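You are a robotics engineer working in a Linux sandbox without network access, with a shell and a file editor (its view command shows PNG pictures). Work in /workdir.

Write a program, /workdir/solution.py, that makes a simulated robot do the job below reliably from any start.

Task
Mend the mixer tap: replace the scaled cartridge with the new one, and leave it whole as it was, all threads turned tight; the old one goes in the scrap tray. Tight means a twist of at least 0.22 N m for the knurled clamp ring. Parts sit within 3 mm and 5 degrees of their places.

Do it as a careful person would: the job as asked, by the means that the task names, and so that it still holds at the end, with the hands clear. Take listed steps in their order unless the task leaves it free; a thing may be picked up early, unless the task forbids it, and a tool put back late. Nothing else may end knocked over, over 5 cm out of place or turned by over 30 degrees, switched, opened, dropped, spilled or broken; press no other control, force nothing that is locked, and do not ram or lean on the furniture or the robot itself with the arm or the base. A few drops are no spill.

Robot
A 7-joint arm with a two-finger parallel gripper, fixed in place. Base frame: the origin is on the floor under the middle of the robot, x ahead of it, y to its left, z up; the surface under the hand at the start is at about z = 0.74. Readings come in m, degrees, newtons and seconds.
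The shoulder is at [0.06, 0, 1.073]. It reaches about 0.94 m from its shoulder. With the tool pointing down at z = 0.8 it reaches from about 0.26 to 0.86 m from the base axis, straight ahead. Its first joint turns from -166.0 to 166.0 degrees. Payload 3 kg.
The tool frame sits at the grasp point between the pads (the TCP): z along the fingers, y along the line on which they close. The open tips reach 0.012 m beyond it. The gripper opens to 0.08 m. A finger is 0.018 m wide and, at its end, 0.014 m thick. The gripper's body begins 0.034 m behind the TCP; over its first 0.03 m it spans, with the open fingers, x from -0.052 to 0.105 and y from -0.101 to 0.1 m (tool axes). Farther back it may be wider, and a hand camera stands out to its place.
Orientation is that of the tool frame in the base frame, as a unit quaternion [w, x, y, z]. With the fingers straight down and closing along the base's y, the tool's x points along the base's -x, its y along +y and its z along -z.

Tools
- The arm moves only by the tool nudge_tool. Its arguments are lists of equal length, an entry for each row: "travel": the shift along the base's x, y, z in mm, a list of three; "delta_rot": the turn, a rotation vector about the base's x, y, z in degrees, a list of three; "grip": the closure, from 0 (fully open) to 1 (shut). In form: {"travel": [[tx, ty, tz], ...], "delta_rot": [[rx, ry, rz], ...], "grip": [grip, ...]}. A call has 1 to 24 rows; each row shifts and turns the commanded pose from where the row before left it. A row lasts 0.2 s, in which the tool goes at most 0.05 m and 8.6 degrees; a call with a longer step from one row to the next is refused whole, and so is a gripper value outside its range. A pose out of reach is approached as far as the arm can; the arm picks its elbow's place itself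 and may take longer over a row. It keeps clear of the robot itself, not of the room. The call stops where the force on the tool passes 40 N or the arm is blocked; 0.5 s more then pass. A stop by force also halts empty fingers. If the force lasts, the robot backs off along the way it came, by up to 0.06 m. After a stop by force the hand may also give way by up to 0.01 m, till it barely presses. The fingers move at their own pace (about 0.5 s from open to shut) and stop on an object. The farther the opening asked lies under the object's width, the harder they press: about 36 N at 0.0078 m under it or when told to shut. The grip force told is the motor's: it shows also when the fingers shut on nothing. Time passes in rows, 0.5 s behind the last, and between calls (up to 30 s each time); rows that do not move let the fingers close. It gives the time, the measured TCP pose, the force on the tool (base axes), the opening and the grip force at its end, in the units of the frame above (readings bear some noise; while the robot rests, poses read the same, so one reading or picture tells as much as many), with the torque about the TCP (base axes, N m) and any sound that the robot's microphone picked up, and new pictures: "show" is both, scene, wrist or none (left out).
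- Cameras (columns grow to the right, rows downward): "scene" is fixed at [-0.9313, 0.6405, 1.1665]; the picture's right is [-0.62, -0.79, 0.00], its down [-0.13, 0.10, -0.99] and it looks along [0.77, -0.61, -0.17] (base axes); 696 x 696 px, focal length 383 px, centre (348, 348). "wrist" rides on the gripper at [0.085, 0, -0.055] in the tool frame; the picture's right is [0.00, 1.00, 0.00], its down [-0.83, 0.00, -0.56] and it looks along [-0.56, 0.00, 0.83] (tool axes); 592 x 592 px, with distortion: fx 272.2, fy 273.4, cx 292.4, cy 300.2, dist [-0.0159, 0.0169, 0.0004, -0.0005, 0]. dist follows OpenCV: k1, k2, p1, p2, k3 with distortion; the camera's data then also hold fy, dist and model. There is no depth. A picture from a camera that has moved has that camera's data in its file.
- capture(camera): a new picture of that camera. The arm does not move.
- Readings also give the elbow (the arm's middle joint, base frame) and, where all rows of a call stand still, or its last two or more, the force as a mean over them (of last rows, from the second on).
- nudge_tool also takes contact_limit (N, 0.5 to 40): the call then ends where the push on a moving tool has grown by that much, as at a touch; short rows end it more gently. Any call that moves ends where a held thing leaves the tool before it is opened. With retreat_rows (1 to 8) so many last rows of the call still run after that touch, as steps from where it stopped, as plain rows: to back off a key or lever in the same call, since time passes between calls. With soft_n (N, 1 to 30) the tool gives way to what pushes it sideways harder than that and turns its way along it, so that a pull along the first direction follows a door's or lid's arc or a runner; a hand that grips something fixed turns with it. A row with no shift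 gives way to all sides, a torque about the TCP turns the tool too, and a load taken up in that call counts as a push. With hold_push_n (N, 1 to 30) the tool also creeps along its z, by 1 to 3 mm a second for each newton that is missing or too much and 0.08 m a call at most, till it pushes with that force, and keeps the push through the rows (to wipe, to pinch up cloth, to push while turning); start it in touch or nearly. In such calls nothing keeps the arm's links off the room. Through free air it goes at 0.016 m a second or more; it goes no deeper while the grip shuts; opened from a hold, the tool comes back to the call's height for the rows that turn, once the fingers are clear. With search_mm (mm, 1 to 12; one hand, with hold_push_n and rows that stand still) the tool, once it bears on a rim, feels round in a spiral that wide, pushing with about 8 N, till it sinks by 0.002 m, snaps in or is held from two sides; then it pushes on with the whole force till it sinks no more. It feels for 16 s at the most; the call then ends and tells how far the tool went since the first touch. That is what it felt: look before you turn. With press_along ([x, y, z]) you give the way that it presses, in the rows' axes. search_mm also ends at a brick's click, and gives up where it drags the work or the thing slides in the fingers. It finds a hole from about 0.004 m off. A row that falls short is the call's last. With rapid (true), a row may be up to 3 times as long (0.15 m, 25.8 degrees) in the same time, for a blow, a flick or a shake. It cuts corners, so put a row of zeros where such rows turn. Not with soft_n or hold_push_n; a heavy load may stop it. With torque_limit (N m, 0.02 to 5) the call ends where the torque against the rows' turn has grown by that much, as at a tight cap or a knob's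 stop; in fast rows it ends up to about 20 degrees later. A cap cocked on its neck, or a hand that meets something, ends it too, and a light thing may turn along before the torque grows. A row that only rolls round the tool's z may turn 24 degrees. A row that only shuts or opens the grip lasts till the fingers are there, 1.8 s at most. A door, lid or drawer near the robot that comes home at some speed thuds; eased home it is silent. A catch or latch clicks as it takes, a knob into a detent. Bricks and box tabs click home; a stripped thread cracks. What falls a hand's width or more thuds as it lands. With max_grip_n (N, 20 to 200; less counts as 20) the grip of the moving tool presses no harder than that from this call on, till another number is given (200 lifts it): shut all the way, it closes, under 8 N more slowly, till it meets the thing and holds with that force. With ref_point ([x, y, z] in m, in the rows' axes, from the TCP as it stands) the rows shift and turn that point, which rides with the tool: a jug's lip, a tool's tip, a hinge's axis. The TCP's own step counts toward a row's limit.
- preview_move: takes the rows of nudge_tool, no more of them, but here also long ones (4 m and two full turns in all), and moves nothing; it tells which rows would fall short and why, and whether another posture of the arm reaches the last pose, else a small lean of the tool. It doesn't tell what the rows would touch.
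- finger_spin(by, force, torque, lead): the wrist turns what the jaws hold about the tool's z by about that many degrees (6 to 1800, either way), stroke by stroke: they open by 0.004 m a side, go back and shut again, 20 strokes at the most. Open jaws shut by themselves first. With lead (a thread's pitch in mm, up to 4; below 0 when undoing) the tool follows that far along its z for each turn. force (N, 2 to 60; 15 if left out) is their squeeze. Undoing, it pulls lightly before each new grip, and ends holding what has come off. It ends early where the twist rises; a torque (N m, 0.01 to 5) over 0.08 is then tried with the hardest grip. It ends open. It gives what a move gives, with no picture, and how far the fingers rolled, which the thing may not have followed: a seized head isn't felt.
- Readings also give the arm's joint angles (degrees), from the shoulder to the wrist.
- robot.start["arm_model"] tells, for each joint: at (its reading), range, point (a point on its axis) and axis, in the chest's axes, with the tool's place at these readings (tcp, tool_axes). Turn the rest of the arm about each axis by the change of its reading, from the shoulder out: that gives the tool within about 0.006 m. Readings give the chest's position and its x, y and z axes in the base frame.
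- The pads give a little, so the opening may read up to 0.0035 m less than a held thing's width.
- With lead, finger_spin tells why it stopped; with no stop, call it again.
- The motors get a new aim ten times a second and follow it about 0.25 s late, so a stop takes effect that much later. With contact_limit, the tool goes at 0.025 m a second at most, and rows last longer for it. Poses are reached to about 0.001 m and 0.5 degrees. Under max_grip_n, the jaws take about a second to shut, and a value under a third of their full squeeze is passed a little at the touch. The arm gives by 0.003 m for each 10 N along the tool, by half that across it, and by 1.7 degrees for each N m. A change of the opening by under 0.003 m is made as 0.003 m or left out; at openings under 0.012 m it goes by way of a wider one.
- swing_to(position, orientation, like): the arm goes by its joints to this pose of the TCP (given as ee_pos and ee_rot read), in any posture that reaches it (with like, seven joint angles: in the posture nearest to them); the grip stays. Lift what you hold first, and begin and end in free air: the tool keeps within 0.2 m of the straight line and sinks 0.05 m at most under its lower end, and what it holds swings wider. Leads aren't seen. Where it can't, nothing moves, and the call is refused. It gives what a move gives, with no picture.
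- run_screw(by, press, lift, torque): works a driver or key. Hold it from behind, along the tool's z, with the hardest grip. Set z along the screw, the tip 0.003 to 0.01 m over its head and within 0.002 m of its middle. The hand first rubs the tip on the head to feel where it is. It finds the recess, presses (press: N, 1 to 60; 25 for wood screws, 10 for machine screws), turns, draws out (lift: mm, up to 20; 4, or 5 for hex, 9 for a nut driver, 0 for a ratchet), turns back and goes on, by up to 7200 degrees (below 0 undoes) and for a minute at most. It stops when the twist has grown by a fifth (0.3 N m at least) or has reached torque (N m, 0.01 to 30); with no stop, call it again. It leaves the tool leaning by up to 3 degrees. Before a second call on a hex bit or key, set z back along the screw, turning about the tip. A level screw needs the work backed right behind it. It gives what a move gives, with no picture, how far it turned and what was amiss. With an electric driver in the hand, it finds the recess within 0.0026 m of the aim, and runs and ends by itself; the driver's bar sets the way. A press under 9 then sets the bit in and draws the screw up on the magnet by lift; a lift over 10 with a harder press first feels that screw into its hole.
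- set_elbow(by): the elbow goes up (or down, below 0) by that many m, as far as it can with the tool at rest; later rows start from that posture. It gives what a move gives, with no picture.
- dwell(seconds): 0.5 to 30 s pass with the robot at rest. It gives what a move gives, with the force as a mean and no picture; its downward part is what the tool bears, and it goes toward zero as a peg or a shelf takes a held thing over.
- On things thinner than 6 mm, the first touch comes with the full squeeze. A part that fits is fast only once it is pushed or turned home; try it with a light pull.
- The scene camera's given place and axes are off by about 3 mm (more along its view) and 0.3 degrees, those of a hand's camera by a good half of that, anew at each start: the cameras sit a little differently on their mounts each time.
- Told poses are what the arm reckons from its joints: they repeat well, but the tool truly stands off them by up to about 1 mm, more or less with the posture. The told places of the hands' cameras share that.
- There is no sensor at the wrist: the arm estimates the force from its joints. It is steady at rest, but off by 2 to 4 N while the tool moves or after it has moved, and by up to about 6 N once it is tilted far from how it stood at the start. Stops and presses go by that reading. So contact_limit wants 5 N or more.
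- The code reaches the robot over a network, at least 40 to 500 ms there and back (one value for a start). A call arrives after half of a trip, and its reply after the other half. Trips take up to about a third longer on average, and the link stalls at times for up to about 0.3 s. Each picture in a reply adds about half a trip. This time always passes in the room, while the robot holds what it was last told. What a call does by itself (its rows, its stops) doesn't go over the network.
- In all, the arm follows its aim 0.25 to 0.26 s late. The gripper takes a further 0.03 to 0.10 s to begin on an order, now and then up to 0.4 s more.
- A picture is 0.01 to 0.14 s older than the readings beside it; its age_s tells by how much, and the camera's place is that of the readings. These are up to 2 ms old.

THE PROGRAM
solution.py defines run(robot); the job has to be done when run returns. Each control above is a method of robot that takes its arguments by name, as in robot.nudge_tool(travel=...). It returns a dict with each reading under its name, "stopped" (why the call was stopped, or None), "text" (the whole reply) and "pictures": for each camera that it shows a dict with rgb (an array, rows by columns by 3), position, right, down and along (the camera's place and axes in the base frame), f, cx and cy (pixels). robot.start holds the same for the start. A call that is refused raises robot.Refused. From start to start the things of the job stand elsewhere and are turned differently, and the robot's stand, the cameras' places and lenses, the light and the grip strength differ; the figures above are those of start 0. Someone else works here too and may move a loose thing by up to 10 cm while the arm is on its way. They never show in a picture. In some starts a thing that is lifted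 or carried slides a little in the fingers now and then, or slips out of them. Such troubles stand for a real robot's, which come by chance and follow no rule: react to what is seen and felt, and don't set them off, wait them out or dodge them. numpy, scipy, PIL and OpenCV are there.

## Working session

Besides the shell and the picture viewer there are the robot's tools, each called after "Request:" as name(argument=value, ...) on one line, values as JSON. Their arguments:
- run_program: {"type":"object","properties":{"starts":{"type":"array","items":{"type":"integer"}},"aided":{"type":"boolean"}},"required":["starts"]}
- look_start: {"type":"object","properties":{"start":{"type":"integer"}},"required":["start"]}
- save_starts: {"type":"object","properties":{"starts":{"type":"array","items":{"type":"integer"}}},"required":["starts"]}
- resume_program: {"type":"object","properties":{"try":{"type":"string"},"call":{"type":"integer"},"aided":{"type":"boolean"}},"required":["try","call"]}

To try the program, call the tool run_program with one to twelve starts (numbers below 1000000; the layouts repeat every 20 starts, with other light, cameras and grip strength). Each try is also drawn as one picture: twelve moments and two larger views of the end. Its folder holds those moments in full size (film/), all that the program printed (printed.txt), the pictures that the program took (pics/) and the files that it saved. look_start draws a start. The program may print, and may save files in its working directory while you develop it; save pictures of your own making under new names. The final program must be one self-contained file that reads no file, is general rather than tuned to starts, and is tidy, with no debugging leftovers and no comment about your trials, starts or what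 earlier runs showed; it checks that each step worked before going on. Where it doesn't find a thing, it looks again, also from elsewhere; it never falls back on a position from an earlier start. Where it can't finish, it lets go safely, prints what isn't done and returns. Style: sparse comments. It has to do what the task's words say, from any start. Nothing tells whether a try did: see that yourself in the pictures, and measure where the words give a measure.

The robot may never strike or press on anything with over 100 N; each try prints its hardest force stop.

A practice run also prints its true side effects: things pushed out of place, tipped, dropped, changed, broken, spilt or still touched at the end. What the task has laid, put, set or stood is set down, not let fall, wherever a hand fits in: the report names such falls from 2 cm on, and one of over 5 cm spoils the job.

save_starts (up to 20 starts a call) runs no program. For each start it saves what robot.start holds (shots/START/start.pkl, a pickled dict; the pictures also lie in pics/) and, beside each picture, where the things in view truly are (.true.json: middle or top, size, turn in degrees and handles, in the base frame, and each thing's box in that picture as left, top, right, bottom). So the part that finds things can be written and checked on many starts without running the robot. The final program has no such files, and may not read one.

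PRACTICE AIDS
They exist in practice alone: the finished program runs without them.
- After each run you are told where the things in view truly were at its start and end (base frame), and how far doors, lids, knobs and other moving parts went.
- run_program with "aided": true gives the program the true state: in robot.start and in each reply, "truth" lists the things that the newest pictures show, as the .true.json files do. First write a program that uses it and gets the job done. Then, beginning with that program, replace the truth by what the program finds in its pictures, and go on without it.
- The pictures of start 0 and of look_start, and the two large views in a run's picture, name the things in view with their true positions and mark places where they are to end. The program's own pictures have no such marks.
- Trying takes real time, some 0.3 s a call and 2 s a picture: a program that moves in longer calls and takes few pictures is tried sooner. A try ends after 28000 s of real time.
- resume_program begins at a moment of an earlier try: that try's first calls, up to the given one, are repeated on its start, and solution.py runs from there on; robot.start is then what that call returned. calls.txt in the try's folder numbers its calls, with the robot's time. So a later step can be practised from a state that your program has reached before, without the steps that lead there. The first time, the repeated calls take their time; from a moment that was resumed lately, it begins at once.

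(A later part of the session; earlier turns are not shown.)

```bash
cd /workdir && cut -c1-420 runs/043_start65/printed.txt | head -14; grep -c preview runs/043_start65/printed.txt; grep -v preview runs/043_start65/printed.txt | cut -c1-200 | head -60; grep "preview" runs/043_start65/printed.txt | sed -n '5,62p' | cut -c1-260 | awk 'NR%4==0'
```

```text
 369.6 spot_leaflet [213.4 -617.2 740.2 y314.9 0.0 0.0] -> [308.0 -709.8 740.0 y307.4 0.0 0.0] sup 0.00 #2
 369.6 spot_spares_tray [359.8 -317.8 746.7 y-102.2 0.0 0.0] -> [323.3 -345.8 740.0 y21.3 0.0 0.0] sup 0.83 #2
 369.6 retrieve old cartridge
 390.6  survey old cartridge at [-176  -85   17] -> [-176  -85   17] lean 93 sup 0.59 #6 TRUE [-178  -84   17] tilt 90
 390.6  turn_over old cartridge list0
 405.8   preview [18.2 -562.8 762.8 y-138.0 -13.7 22.9] 8 {'stopped': None, 'text': 'every row is in reach', 'every row is in reach': '', 'truth': [{'name': 'new cartridge', 'centre': [0.363, -0.316, 0.778], 'size': [0.035, 0.037, 0.068], 'yaw': 166.0, 'tilt': 0, 'foot_top_z': [0.744, 0.812]}, {'name': 'knurled clamp ring', 'centre': [-0.112, -0.642, 0.75], 'size': [0.041, 0.041, 0.019
 405.8   grasp_fallen old cartridge [3.5 -575.1 759.3 y1.1 -61.4 70.2] list0 -> ([18.2 -562.8 762.8 y222.0 -13.7 22.9] 0.0355) 
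 416.8   shut_on 0.0355 -> None w 0.0357 gf 31.0 J [-117.1, 37.1, 23.8, 121.5, -83.5, 34.0, 114.5] hand [18.4 -562.5 763.1 y-138.1 -13.5 22.7] lean 26 F [1.6, -1.1, 1.0]
 419.9   measure_fallen  -> None [16.3 1.6 -14.1 y136.0 1.8 -63.8]sup 0.59 #8 lean 90 TRUE [-172  -67   53] tilt 90
 419.9   take_fallen old cartridge [18.2 -562.8 762.8 y222.0 -13.7 22.9] 0.0355 -> None held [16.3 1.6 -14.1 y136.0 1.8 -63.8] #8
 419.9   lay_down view -> False J [-118.4, 31.1, 27.2, 125.7, -79.5, 35.2, 112.4] hand [33.7 -553.8 799.0 y-137.6 -14.0 23.0] lean 27 F [1.5, 0.2, -1.8] part lean 90 low 36.2
 427.2   ! stopped in row 14: the force on the tool changed by as much as was ask None  [18.6 -562.3 763.1 y-138.2 -13.7 23.1] [0.9, -1.4, 0.1]
 432.8  turn_over  -> True 
 449.1  survey old cartridge at [-175  -86   17] -> [-173  -85   17] lean 92 sup 0.58 #12 TRUE [-175  -84   17] tilt 90
7
 369.6 spot_leaflet [213.4 -617.2 740.2 y314.9 0.0 0.0] -> [308.0 -709.8 740.0 y307.4 0.0 0.0] sup 0.00 #2
 369.6 spot_spares_tray [359.8 -317.8 746.7 y-102.2 0.0 0.0] -> [323.3 -345.8 740.0 y21.3 0.0 0.0] sup 0.83 #2
 369.6 retrieve old cartridge
 390.6  survey old cartridge at [-176  -85   17] -> [-176  -85   17] lean 93 sup 0.59 #6 TRUE [-178  -84   17] tilt 90
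 390.6  turn_over old cartridge list0
 405.8   grasp_fallen old cartridge [3.5 -575.1 759.3 y1.1 -61.4 70.2] list0 -> ([18.2 -562.8 762.8 y222.0 -13.7 22.9] 0.0355) 
 416.8   shut_on 0.0355 -> None w 0.0357 gf 31.0 J [-117.1, 37.1, 23.8, 121.5, -83.5, 34.0, 114.5] hand [18.4 -562.5 763.1 y-138.1 -13.5 22.7] lean 26 F [1.6, -1.1, 1.0]
 419.9   measure_fallen  -> None [16.3 1.6 -14.1 y136.0 1.8 -63.8]sup 0.59 #8 lean 90 TRUE [-172  -67   53] tilt 90
 419.9   take_fallen old cartridge [18.2 -562.8 762.8 y222.0 -13.7 22.9] 0.0355 -> None held [16.3 1.6 -14.1 y136.0 1.8 -63.8] #8
 419.9   lay_down view -> False J [-118.4, 31.1, 27.2, 125.7, -79.5, 35.2, 112.4] hand [33.7 -553.8 799.0 y-137.6 -14.0 23.0] lean 27 F [1.5, 0.2, -1.8] part lean 90 low 36.2
 427.2   ! stopped in row 14: the force on the tool changed by as much as was ask None  [18.6 -562.3 763.1 y-138.2 -13.7 23.1] [0.9, -1.4, 0.1]
 432.8  turn_over  -> True 
 449.1  survey old cartridge at [-175  -86   17] -> [-173  -85   17] lean 92 sup 0.58 #12 TRUE [-175  -84   17] tilt 90
 449.1  turn_over old cartridge list1
 462.8   grasp_fallen old cartridge [5.1 -577.4 758.9 y0.9 -60.6 69.8] list1 -> ([18.7 -564.5 762.8 y219.6 -20.8 9.1] 0.0355) 
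 474.3   shut_on 0.0355 -> None w 0.0364 gf 30.5 J [-86.7, 36.6, -14.9, 123.1, -75.1, -2.1, 118.8] hand [18.9 -564.7 762.5 y-140.3 -20.7 9.4] lean 23 F [2.4, 0.3, 0.2]
 477.3   measure_fallen  -> None [15.6 2.4 -11.7 y150.8 2.1 -69.7]sup 0.60 #14 lean 90 TRUE [-178  -69   54] tilt 90
 477.3   take_fallen old cartridge [18.7 -564.5 762.8 y219.6 -20.8 9.1] 0.0355 -> None held [15.6 2.4 -11.7 y150.8 2.1 -69.7] #14
 477.3   lay_down view -> False J [-83.1, 29.3, -17.3, 131.2, -61.3, -2.5, 105.5] hand [26.0 -550.3 798.8 y-140.5 -20.7 8.9] lean 23 F [0.6, 0.1, -1.5] part lean 90 low 36.4
 489.4  turn_over  -> True 
 505.6  survey old cartridge at [-172  -85   18] -> [-169  -85   18] lean 92 sup 0.54 #18 TRUE [-170  -84   17] tilt 90
 505.6  turn_over old cartridge list2
 519.9   grasp_fallen old cartridge [9.2 -580.7 758.9 y2.4 -61.9 68.0] list2 -> ([34.4 -557.8 757.8 y-47.6 -3.5 -0.6] 0.0680) 
 529.7   shut_on 0.0680 -> None w 0.0676 gf 30.6
 532.7   measure_fallen  -> None [2.5 -33.8 -4.7 y52.2 -88.9 1.4]sup 0.59 #20 lean 91 TRUE [-172  -83   56] tilt 90
 532.7   take_fallen old cartridge [34.4 -557.8 757.8 y-47.6 -3.5 -0.6] 0.0680 -> None held [2.5 -33.8 -4.7 y52.2 -88.9 1.4] #20
 532.7   follow 57 57 57 57 54 54 54 42 far 77 turn -38
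 539.9   measure_fallen  -> None [1.3 -33.5 -3.1 y62.7 -89.7 0.6]sup 0.58 #21 lean 90 TRUE [-214 -146   41] tilt 88
 543.6   lay_down view -> True J [-107.0, 35.9, 6.0, 124.2, -0.7, 10.5, -15.4] hand [-42.7 -572.9 759.6 y-86.3 -10.0 -1.3] lean 10 F [0.2, -1.8, 2.3] part lean 89 low -0.8
 549.4  turn_over  -> True 
 567.1  survey old cartridge at [-210 -151   17] -> [-212 -150   17] lean 91 sup 0.56 #25 TRUE [-213 -148   17] tilt 90
 567.1  turn_over old cartridge list0
 581.3   grasp_fallen old cartridge [-75.7 -576.0 758.1 y4.8 -7.5 90.8] list0 -> ([-26.8 -571.9 761.7 y184.7 -1.9 24.1] 0.0240) 
 593.4   shut_on 0.0240 -> None w 0.0237 gf 31.3 J [-84.5, 36.9, -11.7, 118.7, -40.3, 26.5, 118.1] hand [-25.9 -571.4 760.7 y-175.2 -2.5 24.0] lean 24 F [1.6, -0.7, 1.1]
 596.5   measure_fallen  -> None [46.3 -0.5 -25.2 y179.5 -2.2 -66.1]sup 0.69 #27 lean 90 TRUE [-203 -138   54] tilt 90
 596.5   take_fallen old cartridge [-26.8 -571.9 761.7 y184.7 -1.9 24.1] 0.0240 -> None held [46.3 -0.5 -25.2 y179.5 -2.2 -66.1] #27
 596.5   follow 73 73 73 73 78 85 88 90 92 93 93 93 91 90 71 far 101 turn -8
 606.1   measure_fallen  -> None [42.5 -0.3 -24.1 y179.6 -1.9 -66.1]sup 0.64 #28 lean 2 TRUE [-211  -23   53] tilt 1
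 609.9   ! stopped in row 8: the force on the tool changed by as much as was aske None  [42.0 -484.8 791.1 y-184.0 -7.9 -65.7] [-0.2, 0.9, 0.0]
 609.9   lay_down view -> True J [-140.9, 40.8, 29.9, 124.8, 53.0, 58.3, 25.5] hand [42.0 -484.8 791.1 y-184.0 -7.9 -65.7] lean 66 F [-0.2, 0.9, 0.0] part lean 1 low 4.3
 616.0  turn_over  -> True 
 634.2  survey old cartridge at [-210  -26   36] -> [-210  -27   33] lean 1 sup 0.64 #32 TRUE [-212  -25   34] tilt 0
 634.2 retrieve  -> True 
 634.2 pick old cartridge
 649.1  spot_part old cartridge [46.1 -487.3 739.6 y0.0 0.0 0.0] 0.1400 -> [45.9 -486.9 746.9 y252.9 0.0 0.0] sup 0.69 #33
 649.1  grasp_for view old cartridge -> [45.9 -486.9 799.4 y272.9 0.0 0.0] 
 655.1  refit old cartridge [45.9 -486.9 746.9 y252.9 0.0 0.0] -> [45.8 -486.5 740.3 y251.8 0.0 0.0] sup 0.58 #34
 659.5  refit old cartridge [45.8 -486.5 740.3 y251.8 0.0 0.0] -> [45.9 -487.1 739.0 y251.4 0.0 0.0] sup 0.58 #35
 661.0  shut_on 0.0240 -> None w 0.0237 gf 30.8
 663.1  measure_held view -> None [0.6 0.4 -53.8 y339.3 0.4 0.9]sup 0.61 #36 w 0.0237
 663.1 scrap 
 663.1  over_tray  -> [3.9 -695.9 796.5 y-94.6 0.0 0.0] 
 663.1  follow 187 187 187 187 187 187 187 187 187 far 214 turn -7
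 668.8  measure_held view -> None [1.0 0.6 -54.3 y339.6 0.4 1.5]sup 0.61 #37 w 0.0237
 668.8  spot_tray [2.1 -717.8 740.0 y160.1 0.0 0.0] 0.2500 -> [3.9 -719.5 740.0 y160.2 0.0 0.0] sup 0.61 #37
 668.8  follow 187 168 149 130 111 92 92 far 1 turn -0
 672.4  measure_held view -> None [0.2 0.4 -54.3 y339.5 0.3 2.0]sup 0.64 #38 w 0.0237
 677.0  press 4 8 -> None F [1.3, 1.3, 3.3] [-92.2 -203.2 1.6 y-70.4 2.0 1.3]
 680.4  set_down [3.9 -695.9 796.5 y-94.6 0.0 0.0] 0.7440 -> [4.5 -695.5 741.8 y244.5 2.3 -0.5] 
 680.4 withdraw 
```

```bash
cd /workdir; ls; ls dev | head -100; wc -l dev/sol.py; cat dev/build.sh dev/build4.sh; sed -n 1,400p dev/sol.py
```

```text
dev
pics
runs
shots
solution.py
start0
aided.py
base.py
brief.sh
build.sh
build3.sh
build4.sh
d1.py
d2.py
d3.py
d4.py
d5.py
d6.py
d7.py
e1.py
e10.py
e2.py
e3.py
e4.py
e5.py
e6.py
e7.py
e8.py
e9.py
ed.py
f0.py
f1.py
f2.py
f3.py
f4.py
f5.py
f6.py
f7.py
f8.py
g1.py
g2.py
g3.py
g4.py
g5.py
g6.py
g7.py
g8.py
h1.py
h2.py
h3.py
h4.py
h5.py
h6.py
hook.py
i1.py
i2.py
i3.py
i4.py
j1.py
j2.py
j3.py
j4.py
j5.py
j6.py
j7.py
j8.py
j9.py
lay.py
logs.py
mkres.py
mont.py
mount.pkl
mount2.pkl
off.py
pick.py
rec.sh
sol.py
sol_v1.py
sol_v2a.py
sol_v2b.py
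sol_v3a.py
sol_v3b.py
sol_v3c.py
sol_v3d.py
sol_v3e.py
sol_v4.py
sol_v4b.py
t1.py
t2.py
t3.py
t4.py
t5.py
t6.py
t7.py
t8.py
t9.py
vis.py
x1.py
x2.py
x3.py
x4.py
x5.py
1534 dev/sol.py
cd /workdir; cat dev/sol.py dev/hook.py > solution.py; python3 -c "import solution"
cd /workdir; cat dev/sol.py dev/hook.py dev/x4.py | sed "s/^_P, _SALT = .*/_P, _SALT = $1, $2/" > solution.py; python3 -c "import solution"
"""Replaces the cartridge of a mixer tap.

Things are found by fitting wire models of them to the edges in the wrist camera's pictures.
A pose is [x, y, z, yaw, lean about x, lean about y] in metres and degrees. A part's origin is
the middle of its foot, and its x points away from its handle, rib or spout. The hand's origin
is the TCP, its z points up the fingers and its x away from the camera.
"""
import itertools
import math
from collections import namedtuple
from contextlib import suppress
from functools import partial

import cv2
import numpy as np
from scipy.spatial import cKDTree
from scipy.spatial.transform import Rotation as Rot

MM = 1e-3
X, _, Z = np.eye(3)
TABLE = 0.74
CARRY = TABLE + 0.187
SHOULDER = np.array([0.06, 0.0])
OPENING = 0.08
FLIP = Rot.from_euler('y', 180, degrees=True)
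ROLL_LOW, ROLL_HIGH = -185, 100
THREAD_LEAD = 1.5 * MM / 360


class Failure(Exception):
    """The job cannot go on."""


class Lost(Exception):
    """The part is not in the fingers."""


# ---------------------------------------------------------------- poses

def wrap(angle):
    return (angle + 180) % 360 - 180


def unit(v):
    return v / np.linalg.norm(v, axis=-1, keepdims=True)


def turn(yaw):
    return Rot.from_euler('z', yaw, degrees=True)


def bearing(position):
    return math.degrees(math.atan2(position[1] - SHOULDER[1], position[0] - SHOULDER[0]))


def offset(x=0.0, y=0.0, z=0.0, yaw=0.0, roll=0.0, pitch=0.0):
    return np.array([x, y, z, yaw, roll, pitch])


def upright(position, z, yaw):
    return offset(position[0], position[1], z, yaw)


def attitude(pose):
    return Rot.from_rotvec([pose[4], pose[5], 0], degrees=True) * turn(pose[3])


def pose_of(position, rotation, near_yaw):
    up = rotation.apply(Z)
    lean = np.cross(Z, up)
    size = np.linalg.norm(lean)
    lean *= math.degrees(math.atan2(size, up[2])) / max(size, 1e-12)
    yaw = (Rot.from_rotvec(lean, degrees=True).inv() * rotation).as_rotvec(degrees=True)[2]
    return np.r_[position, near_yaw + wrap(yaw - near_yaw), lean[:2]]


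def place(pose, points):
    return points @ attitude(pose).as_matrix().T + pose[:3]


def local(pose, points):
    return (points - pose[:3]) @ attitude(pose).as_matrix()


def compose(a, b):
    return pose_of(place(a, b[:3]), attitude(a) * attitude(b), a[3] + b[3])


def inverse(pose):
    return pose_of(local(pose, np.zeros(3)), attitude(pose).inv(), -pose[3])


def lookout(heading):
    return upright(SHOULDER + 0.47 * turn(heading).apply(X)[:2], TABLE + 0.38, heading)


def apart(a, b):
    return math.hypot(a[0] - b[0], a[1] - b[1])


def lean_of(pose):
    return math.hypot(pose[4], pose[5])


def axis_of(pose):
    return attitude(pose).apply(Z)


def alike(a, b, degrees):
    return (attitude(a) * attitude(b).inv()).magnitude() < math.radians(degrees)


# ---------------------------------------------------------------- wire models, in mm

def circle(r, z, n=48, y=0.0):
    a = np.linspace(0, 2 * np.pi, n, endpoint=False)[:, None] + [0, 0.001]
    return np.stack([r * np.cos(a), y + r * np.sin(a), z + 0 * a], -1)


def line(a, b, n=12):
    t = np.linspace(0.08, 0.92, n)[:, None, None] + [[0], [0.001]]
    return np.array(a) * (1 - t) + np.array(b) * t


def mirrored(a, b, n=12):
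    flip = np.array([1, -1, 1])
    return np.vstack([line(a, b, n), line(a * flip, b * flip, n)])


def rectangle(x0, x1, half, z, n=12):
    corners = [(x0, -half, z), (x1, -half, z), (x1, half, z), (x0, half, z)]
    return np.vstack([line(corners[i - 1], corners[i], n) for i in range(4)])


class Shape:
    """Short pieces of a thing's edges, and the drums (r, z0, z1), less their bores, and blocks
    (x0, x1, half y, z0, z1) that can hide them. Outlined drums also show their sides; nothing
    under the floor is seen, and the underside only takes up room."""

    def __init__(self, wires, drums=(), blocks=(), outlined=(), bores=(), underside=(), floor=-1.0):
        self.wires, self.outlined, self.floor = np.vstack(wires), outlined, floor
        self.drums, self.blocks, self.bores = [*drums, *outlined], blocks, bores
        self.bulk = np.vstack([self.wires, *underside])[:, 0] * MM

    def above(self, floor):
        return Shape([self.wires], self.drums, self.blocks, self.outlined, self.bores, floor=floor)

    def points(self, pose):
        return place(pose, self.bulk)

    def hides(self, points, eye):
        rays = points[:, None] + unit(eye - points)[:, None] * np.geomspace(0.8, 170, 50)[:, None]
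        x, y, z = np.moveaxis(rays, -1, 0)
        radius, solid = np.hypot(x, y), np.zeros(x.shape, bool)
        for r, z0, z1 in self.drums:
            solid |= (radius < r - 0.3) & (z > z0) & (z < z1 - 0.3)
        for r, z0, z1 in self.bores:
            solid &= (radius > r + 0.3) | (z < z0) | (z > z1)
        for x0, x1, half, z0, z1 in self.blocks:
            solid |= (x > x0 + 0.3) & (x < x1) & (abs(y) < half - 0.3) & (z > z0) & (z < z1 - 0.3)
        return solid.any(1)

    def edges(self, pose, view):
        eye = local(pose, view.eye) / MM
        far, towards = math.hypot(eye[0], eye[1]), math.atan2(eye[1], eye[0])
        pieces = [self.wires]
        for (r, z0, z1), side in itertools.product(self.outlined, (-1, 1)):
            if far > 1.5 * r:
                a = towards + side * math.acos(r / far)
                x, y = r * math.cos(a), r * math.sin(a)
                pieces.append(line((x, y, z0), (x, y, z1), 8))
        pieces = np.vstack(pieces)
        p = pieces[:, 0]
        return pieces[(p[:, 2] > self.floor) & ~self.hides(p, eye) & view.shows(place(pose, p * MM))] * MM


PLATE_TOP = rectangle(-58.7, 55, 74.8, 14.9, 24)
PLATE_FRONT = line((-58.9, -74, 0), (-58.9, 74, 0), 24)
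TAP_BLOCKS = [(-58, 55, 74.7, 0, 14), (-110, 0, 16, 35, 75)]
TAP_DRUMS = [(29, 15, 20), (25, 15, 107)]
HUB = np.vstack([circle(20, 22.85), circle(2.65, 24.45, 12, 4), circle(2.65, 24.45, 12, -4)])
HANDLE = np.vstack([mirrored((-25, 10.4, 18), (-92, 8, 28.5)), line((-92, -8, 28.5), (-92, 8, 28.5), 5)])
TRAY_RIM = rectangle(-69, 69, 79, 30, 20)

STAND = Shape([PLATE_TOP, PLATE_FRONT], [*TAP_DRUMS, (24, 107, 128)], TAP_BLOCKS)
WHOLE_TAP = Shape([PLATE_TOP, PLATE_FRONT, HUB + 128 * Z, HANDLE + 128 * Z], [*TAP_DRUMS, (20, 107, 150)],
                  [*TAP_BLOCKS, (-55, 0, 9, 140, 145.5), (-91, -55, 7, 148, 150.5)])
COLUMN = Shape([circle(25, z, 24) for z in range(18, 109, 10)])
CROWN = Shape([circle(25, z, 24) for z in (118, 128, 139)])
SPOUT = Shape([rectangle(-108, -20, 14, z, 16) for z in (48, 60, 73)])
PLATE = Shape([rectangle(-58 + d, 55 - d, 75 - d, 15, 20) for d in range(0, 40, 9)])
LEAFLET_FOOT = line((0, -230, 0), (0, 230, 0), 60)
LEAFLET_RIM = Shape([LEAFLET_FOOT, mirrored((0, 210, 0), (96, 210, 265), 20)])
LEAFLET = Shape([line((0.36 * z, -250, z), (0.36 * z, 250, z), 40) for z in range(5, 270, 20)])
TRAY = Shape([TRAY_RIM])
SPARES_TRAY = Shape([rectangle(-64, 64, 64, 11, 20)])
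FINGERTIPS = np.vstack([mirrored((x, 36, 0), (x, 60, 0)) for x in (-12, -6, 0, 6, 12)])
FOOTPRINT = np.vstack([circle(r, 0, 2 * r) for r in range(5, 62, 4)])
CARTRIDGE_RIMS = [circle(17.3, 29.5), circle(11.7, 50, 36), circle(11.7, 29.5, 24), circle(17.2, 2.1, 36)]
CARTRIDGE = Shape([*CARTRIDGE_RIMS, rectangle(-4.3, 4.3, 4.3, 67.6, 4), rectangle(-19.4, -12.6, 1.55, 29.7, 5),
                   mirrored((-4.5, 4.5, 50), (-4.5, 4.5, 66), 6), mirrored((4.5, 4.5, 50), (4.5, 4.5, 66), 6),
                   mirrored((-19, 3.6, 3), (-19, 3.6, 29.5), 8)],
                  blocks=[(-4.5, 4.5, 4.5, 50, 67), (-19, 0, 3.6, 2, 29.5)],
                  outlined=[(17.2, 2, 29.5), (11.7, 29.5, 50)])

# A part in any attitude. core: its edges that are the same all round its axis; holds: heights on
# that axis, each with the width there (mm); blueness: the range of its colour.
Body = namedtuple('Body', 'core length holds blueness')
LEVER_BODY = Body(Shape([circle(20, 22.85), circle(21.6, 0), circle(5, 0, 16)], [(21.6, 0.3, 6), (20, 0.3, 22.8)]),
                  24, ((-1, 43), (4, 43), (12, 43), (19, 43)), (-0.4, 0.15))
SHROUD_BODY = Body(Shape([circle(22.5, 16), circle(9.7, 19, 36), circle(9.7, 16, 36), circle(23.9, 0), circle(21.3, 0)],
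                         [(23.6, 0, 5), (16, 15, 19)], outlined=[(23, 0, 15.5)],
                         bores=[(21.3, -1, 16.2), (9.7, 0, 20)]),
                   19, ((1, 46.5), (8, 46.5), (16, 46.5)), (-0.4, 0.15))
RING_BODY = Body(Shape([circle(20.45, 18), circle(12.3, 18.85, 36), circle(20.7, 6.7), circle(19, 0.8),
                        circle(13.2, 0.7, 36)], outlined=[(19, 1, 7), (20.4, 7, 18)], bores=[(12.7, -1, 20)]),
                 19, ((2, 40), (11, 41), (18, 41)), (-3, -0.3))
CARTRIDGE_BODY = Body(Shape(CARTRIDGE_RIMS, outlined=[*CARTRIDGE.outlined, (5.4, 50, 68)]),
                      68, ((17, 35.5), (47, 24)), (0.12, 3))

# seat, poised: the foot's height over the bench when home and just before it meets the tap;
# sunk: how much of it is hidden when home (mm); grip: the TCP over its foot; push: N to put it home.
Part = namedtuple('Part', 'name shape body seat poised sunk grip width keyed push')
LEVER = Part('lever', Shape([HUB, HANDLE, circle(21.6, 0.3, 32), rectangle(-4.6, 4.6, 4.6, 0, 5)],
                            [(21.6, 0, 6), (20, 0, 22.8)], [(-55, 0, 9, 12, 17.5), (-91, -55, 7, 20, 22.5)],
                            underside=[HANDLE - 4 * Z]),
             LEVER_BODY, 0.128, 0.143, -1, 0.015, 0.043, True, 28)
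SHROUD = Part('shroud', Shape([circle(22.5, 16.05), circle(9.7, 19.05, 36), circle(23.9, -0.15)],
                              [(23.6, 0, 5), (22.5, 0, 15.5)]),
              SHROUD_BODY, 0.108, 0.124, 5, 0.0145, 0.0465, False, 26)
RING = Part('clamp ring', Shape([circle(20.2, 18.45), circle(12.7, 18.85, 36), circle(20.7, 7.15), circle(19.3, 0.3)],
                                [(19.3, 0, 8), (20.2, 8, 18.4)]),
            RING_BODY, 0.101, 0.125, 12, 0.021, 0.041, False, 0)
NEW = Part('new cartridge', CARTRIDGE, CARTRIDGE_BODY, 0.071, 0.112, 40, 0.0525, 0.024, True, 12)
OLD = NEW._replace(name='old cartridge', body=CARTRIDGE_BODY._replace(blueness=(-0.6, 0.05)))


def middle_of(part, pose):
    return place(pose, part.body.length / 2 * MM * Z)


def flipped(part, pose):
    return compose(pose, offset(z=part.body.length * MM, roll=179))


# ---------------------------------------------------------------- pictures

def sample(image, uv):
    flat = uv.reshape(-1, 2).astype(np.float32)
    grid = np.resize(flat, (len(flat) // 1024 + 1, 1024, 2))
    out = cv2.remap(image, grid, None, cv2.INTER_LINEAR)
    return out.reshape(-1, *image.shape[2:])[:len(flat)].reshape(*uv.shape[:-1], *image.shape[2:])


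def gradients(colour):
    weighted = colour * np.float32([1, 2.5, 2.5])
    return cv2.Scharr(weighted, -1, 1, 0) / 32, cv2.Scharr(weighted, -1, 0, 1) / 32


class View:
    """A wrist picture. Its colours are log brightness, redness and blueness; the mount corrects
    the camera's told place by a shift and a turn in its own axes."""

    def __init__(self, picture, hand, width, mount):
        self.picture, self.hand = picture, hand
        self.focal = np.array([picture['f'], picture.get('fy', picture['f'])])
        self.centre = np.array([picture['cx'], picture['cy']])
        self.dist = np.array(picture.get('dist', np.zeros(5)), float)
        self.set_mount(mount)
        smooth = cv2.GaussianBlur(picture['rgb'].astype(np.float32), (0, 0), 0.7)
        r, g, b = np.log(smooth + 12).transpose(2, 0, 1)
        self.colour = np.dstack([(r + g + b) / 3, cv2.GaussianBlur(np.dstack([r - g, b - g]), (0, 0), 0.7)])
        self.gx, self.gy = gradients(self.colour)
        self.edginess = np.linalg.norm(np.hypot(self.gx, self.gy), axis=-1)
        self.backdrop = np.median(self.colour[:len(r) // 2:4, ::4], (0, 1))
        self.open = np.pad(np.ones((r.shape[0] - 6, r.shape[1] - 6), np.uint8), 3)
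        self.open[int(self.project(place(hand, np.array([-0.012, 0, 0.033])))[1]) - 3:] = 0
        pad = ((-0.001, -0.012), (0.015, -0.012), (-0.001, 0.007), (0.015, 0.007))
        link = ((0.008, 0.008), (0.015, -0.012), (0.012, 0.034), (0.034, 0.034))
        for side, outline in itertools.product((-1, 1), (pad, link)):
            finger = [(x, side * (width / 2 + y), z) for x in (-0.008, 0.009) for y, z in outline]
            self.cover(place(hand, np.array(finger)))

    def set_mount(self, mount):
        axes = np.array([self.picture[k] for k in ('right', 'down', 'along')], float)
        self.mount = mount
        self.eye = self.picture['position'] + mount[:3] @ axes
        self.axes = Rot.from_rotvec(mount[3:], degrees=True).as_matrix() @ axes

    def cover(self, points, rim=1):
        if len(points):
            hull = cv2.convexHull(np.round(self.project(points)).astype(np.int32))
            cv2.polylines(cv2.fillConvexPoly(self.open, hull, 0), [hull], True, 0, rim)

    def project(self, points):
        q = (points - self.eye) @ self.axes.T
        x, y = np.moveaxis(np.clip(q[..., :2] / np.maximum(q[..., 2:], 1e-4), -2, 2), -1, 0)
        k1, k2, p1, p2 = self.dist[:4]
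        r2 = x * x + y * y
        k = 1 + r2 * (k1 + r2 * k2)
        bent = [x * k + 2 * p1 * x * y + p2 * (r2 + 2 * x * x), y * k + 2 * p2 * x * y + p1 * (r2 + 2 * y * y)]
        return np.stack(bent, -1) * self.focal + self.centre

    def shows(self, points):
        return sample(self.open, self.project(points)) > 0

    def colour_at(self, pose, wire):
        return sample(self.colour, self.project(place(pose, wire[:, 0] * MM)))

    def match(self, pieces, reach):
        """For each piece of edge: the nearest clear edge within reach (px), its normal and a weight."""
        uv, ahead = np.moveaxis(self.project(pieces), 1, 0)
        normal = unit(ahead - uv + 1e-12)[:, ::-1] * [1, -1]
        steps = np.arange(-reach - 1, reach + 1.01, 0.5)
        across = uv[:, None] + steps[:, None] * normal[:, None]
        gx, gy = sample(self.gx, across), sample(self.gy, across)
        nx, ny = normal.T[:, :, None, None]
        edge = np.maximum(np.linalg.norm(gx * nx + gy * ny, axis=-1) - np.linalg.norm(gx * ny - gy * nx, axis=-1), 0)
        before, mid, after = edge[:, :-2], edge[:, 1:-1], edge[:, 2:]
        peak = (mid >= before) & (mid > after)
        best = np.arange(len(uv)), (peak * mid / (mid + 0.04) * np.exp(-0.5 * (steps[1:-1] / reach) ** 2)).argmax(1)
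        a, b, c = before[best], mid[best], after[best]
        shift = steps[1:-1][best[1]] + peak[best] * 0.25 * (a - c) / np.minimum(a - 2 * b + c, -1e-6)
        return uv + shift[:, None] * normal, normal, peak[best] * b ** 2 / (b ** 2 + 0.025 ** 2)


class Plan:
    """A view redrawn as one level of the room seen from above."""

    def __init__(self, view, centre, half, z, step):
        grid = np.arange(-half, half, step)
        x, y = np.meshgrid(centre[0] + grid, centre[1] + grid)
        self.eye, self.step, self.points = view.eye, step, np.dstack([x, y, z + 0 * x])
        uv = view.project(self.points)
        self.colour = sample(view.colour, uv)
        self.seen = cv2.erode(sample(view.open, uv), np.ones((3, 3), np.uint8)).astype(np.float32)
        gx, gy = gradients(self.colour)
        xx, yy, xy = (gx * gx).sum(2), (gy * gy).sum(2), (gx * gy).sum(2)
        weight = self.seen / (xx + yy + 0.025 ** 2)
        self.flow = [cv2.GaussianBlur(part * weight, (0, 0), 0.8) for part in (xx - yy, 2 * xy)]

    def flatten(self, points):
        """Where the points appear on this level."""
        return self.eye + (points - self.eye) * (self.points[0, 0, 2] - self.eye[2]) / (points[..., 2:] - self.eye[2])

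    def mean(self, image, wire, yaw=0.0, weights=1.0):
        """For every place: the mean of the image under the wire laid there."""
        cells = np.round(turn(yaw).apply(wire[:, 0])[:, :2] * MM / self.step).astype(int)
        half = abs(cells).max(initial=0)
        kernel = np.zeros((2 * half + 1, 2 * half + 1), np.float32)
        np.add.at(kernel, (cells[:, 1] + half, cells[:, 0] + half), weights / max(len(wire), 1))
        return cv2.filter2D(image.astype(np.float32), -1, kernel, borderType=cv2.BORDER_CONSTANT)

    def echo(self, wire, yaw=0.0):
        """For every place: how well the edges there follow the wire."""
        dx, dy, _ = turn(yaw).apply(wire[:, 1] - wire[:, 0]).T
        twice = 2 * np.arctan2(dx, -dy)
        return self.mean(self.flow[0], wire, yaw, np.cos(twice)) + self.mean(self.flow[1], wire, yaw, np.sin(twice))

    def peaks(self, score, count, yaws=(0.0,)):
        """The poses on the bench with the best local maxima of score(yaw)."""
        scores = np.array([score(yaw) for yaw in yaws])
        best, found = scores.max(0), []
        for _ in range(count):
            i, j = np.unravel_index(best.argmax(), best.shape)
            found.append(upright(self.points[i, j], TABLE, yaws[scores[:, i, j].argmax()]))
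            cv2.circle(best, (int(j), int(i)), 10, -1.0, -1)
        return found


def fit(views, shape, pose, slack, reaches=(4, 3, 2, 2), mount_slack=None):
    """Draws a shape onto the pictures' edges, held near the pose by slack (mm, degrees).
    Gives the new pose and the share of the shape's edges that were met."""
    slack = np.array(slack, float) * [MM, MM, MM, 1, 1, 1]
    u = np.zeros(6 if mount_slack is None else 12)
    for reach in reaches:
        now = compose(pose, u[:6] * slack)
        seen = [(view, pieces) for view in views for pieces in [shape.edges(now, view)] if len(pieces) >= 25]
        if not seen:
            return pose, 0.0
        found = [view.match(place(now, pieces), reach) for view, pieces in seen]
        targets, normals, weights = map(np.concatenate, zip(*found))

        def misfit(u):
            if mount_slack is not None:
                for view in views:
                    view.set_mount(u[6:] * mount_slack)
            uv = [view.project(place(pose, place(u[:6] * slack, pieces[:, 0]))) for view, pieces in seen]
            return ((np.concatenate(uv) - targets) * normals).sum(1)

        miss, prior = misfit(u), np.eye(len(u))
        slope = np.array([(misfit(u + 1e-3 * e) - miss) / 1e-3 for e in prior]).T
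        step = np.zeros(len(u))
        for _ in range(8):
            w = weights / (1 + ((miss + slope @ step) / max(0.5, reach / 4)) ** 2)
            step = -np.linalg.solve(slope.T @ (slope * w[:, None]) + prior, slope.T @ (w * miss) + u)
        u = u + step
    return compose(pose, u[:6] * slack), float(np.mean(weights * np.exp(-0.5 * misfit(u) ** 2)))
```

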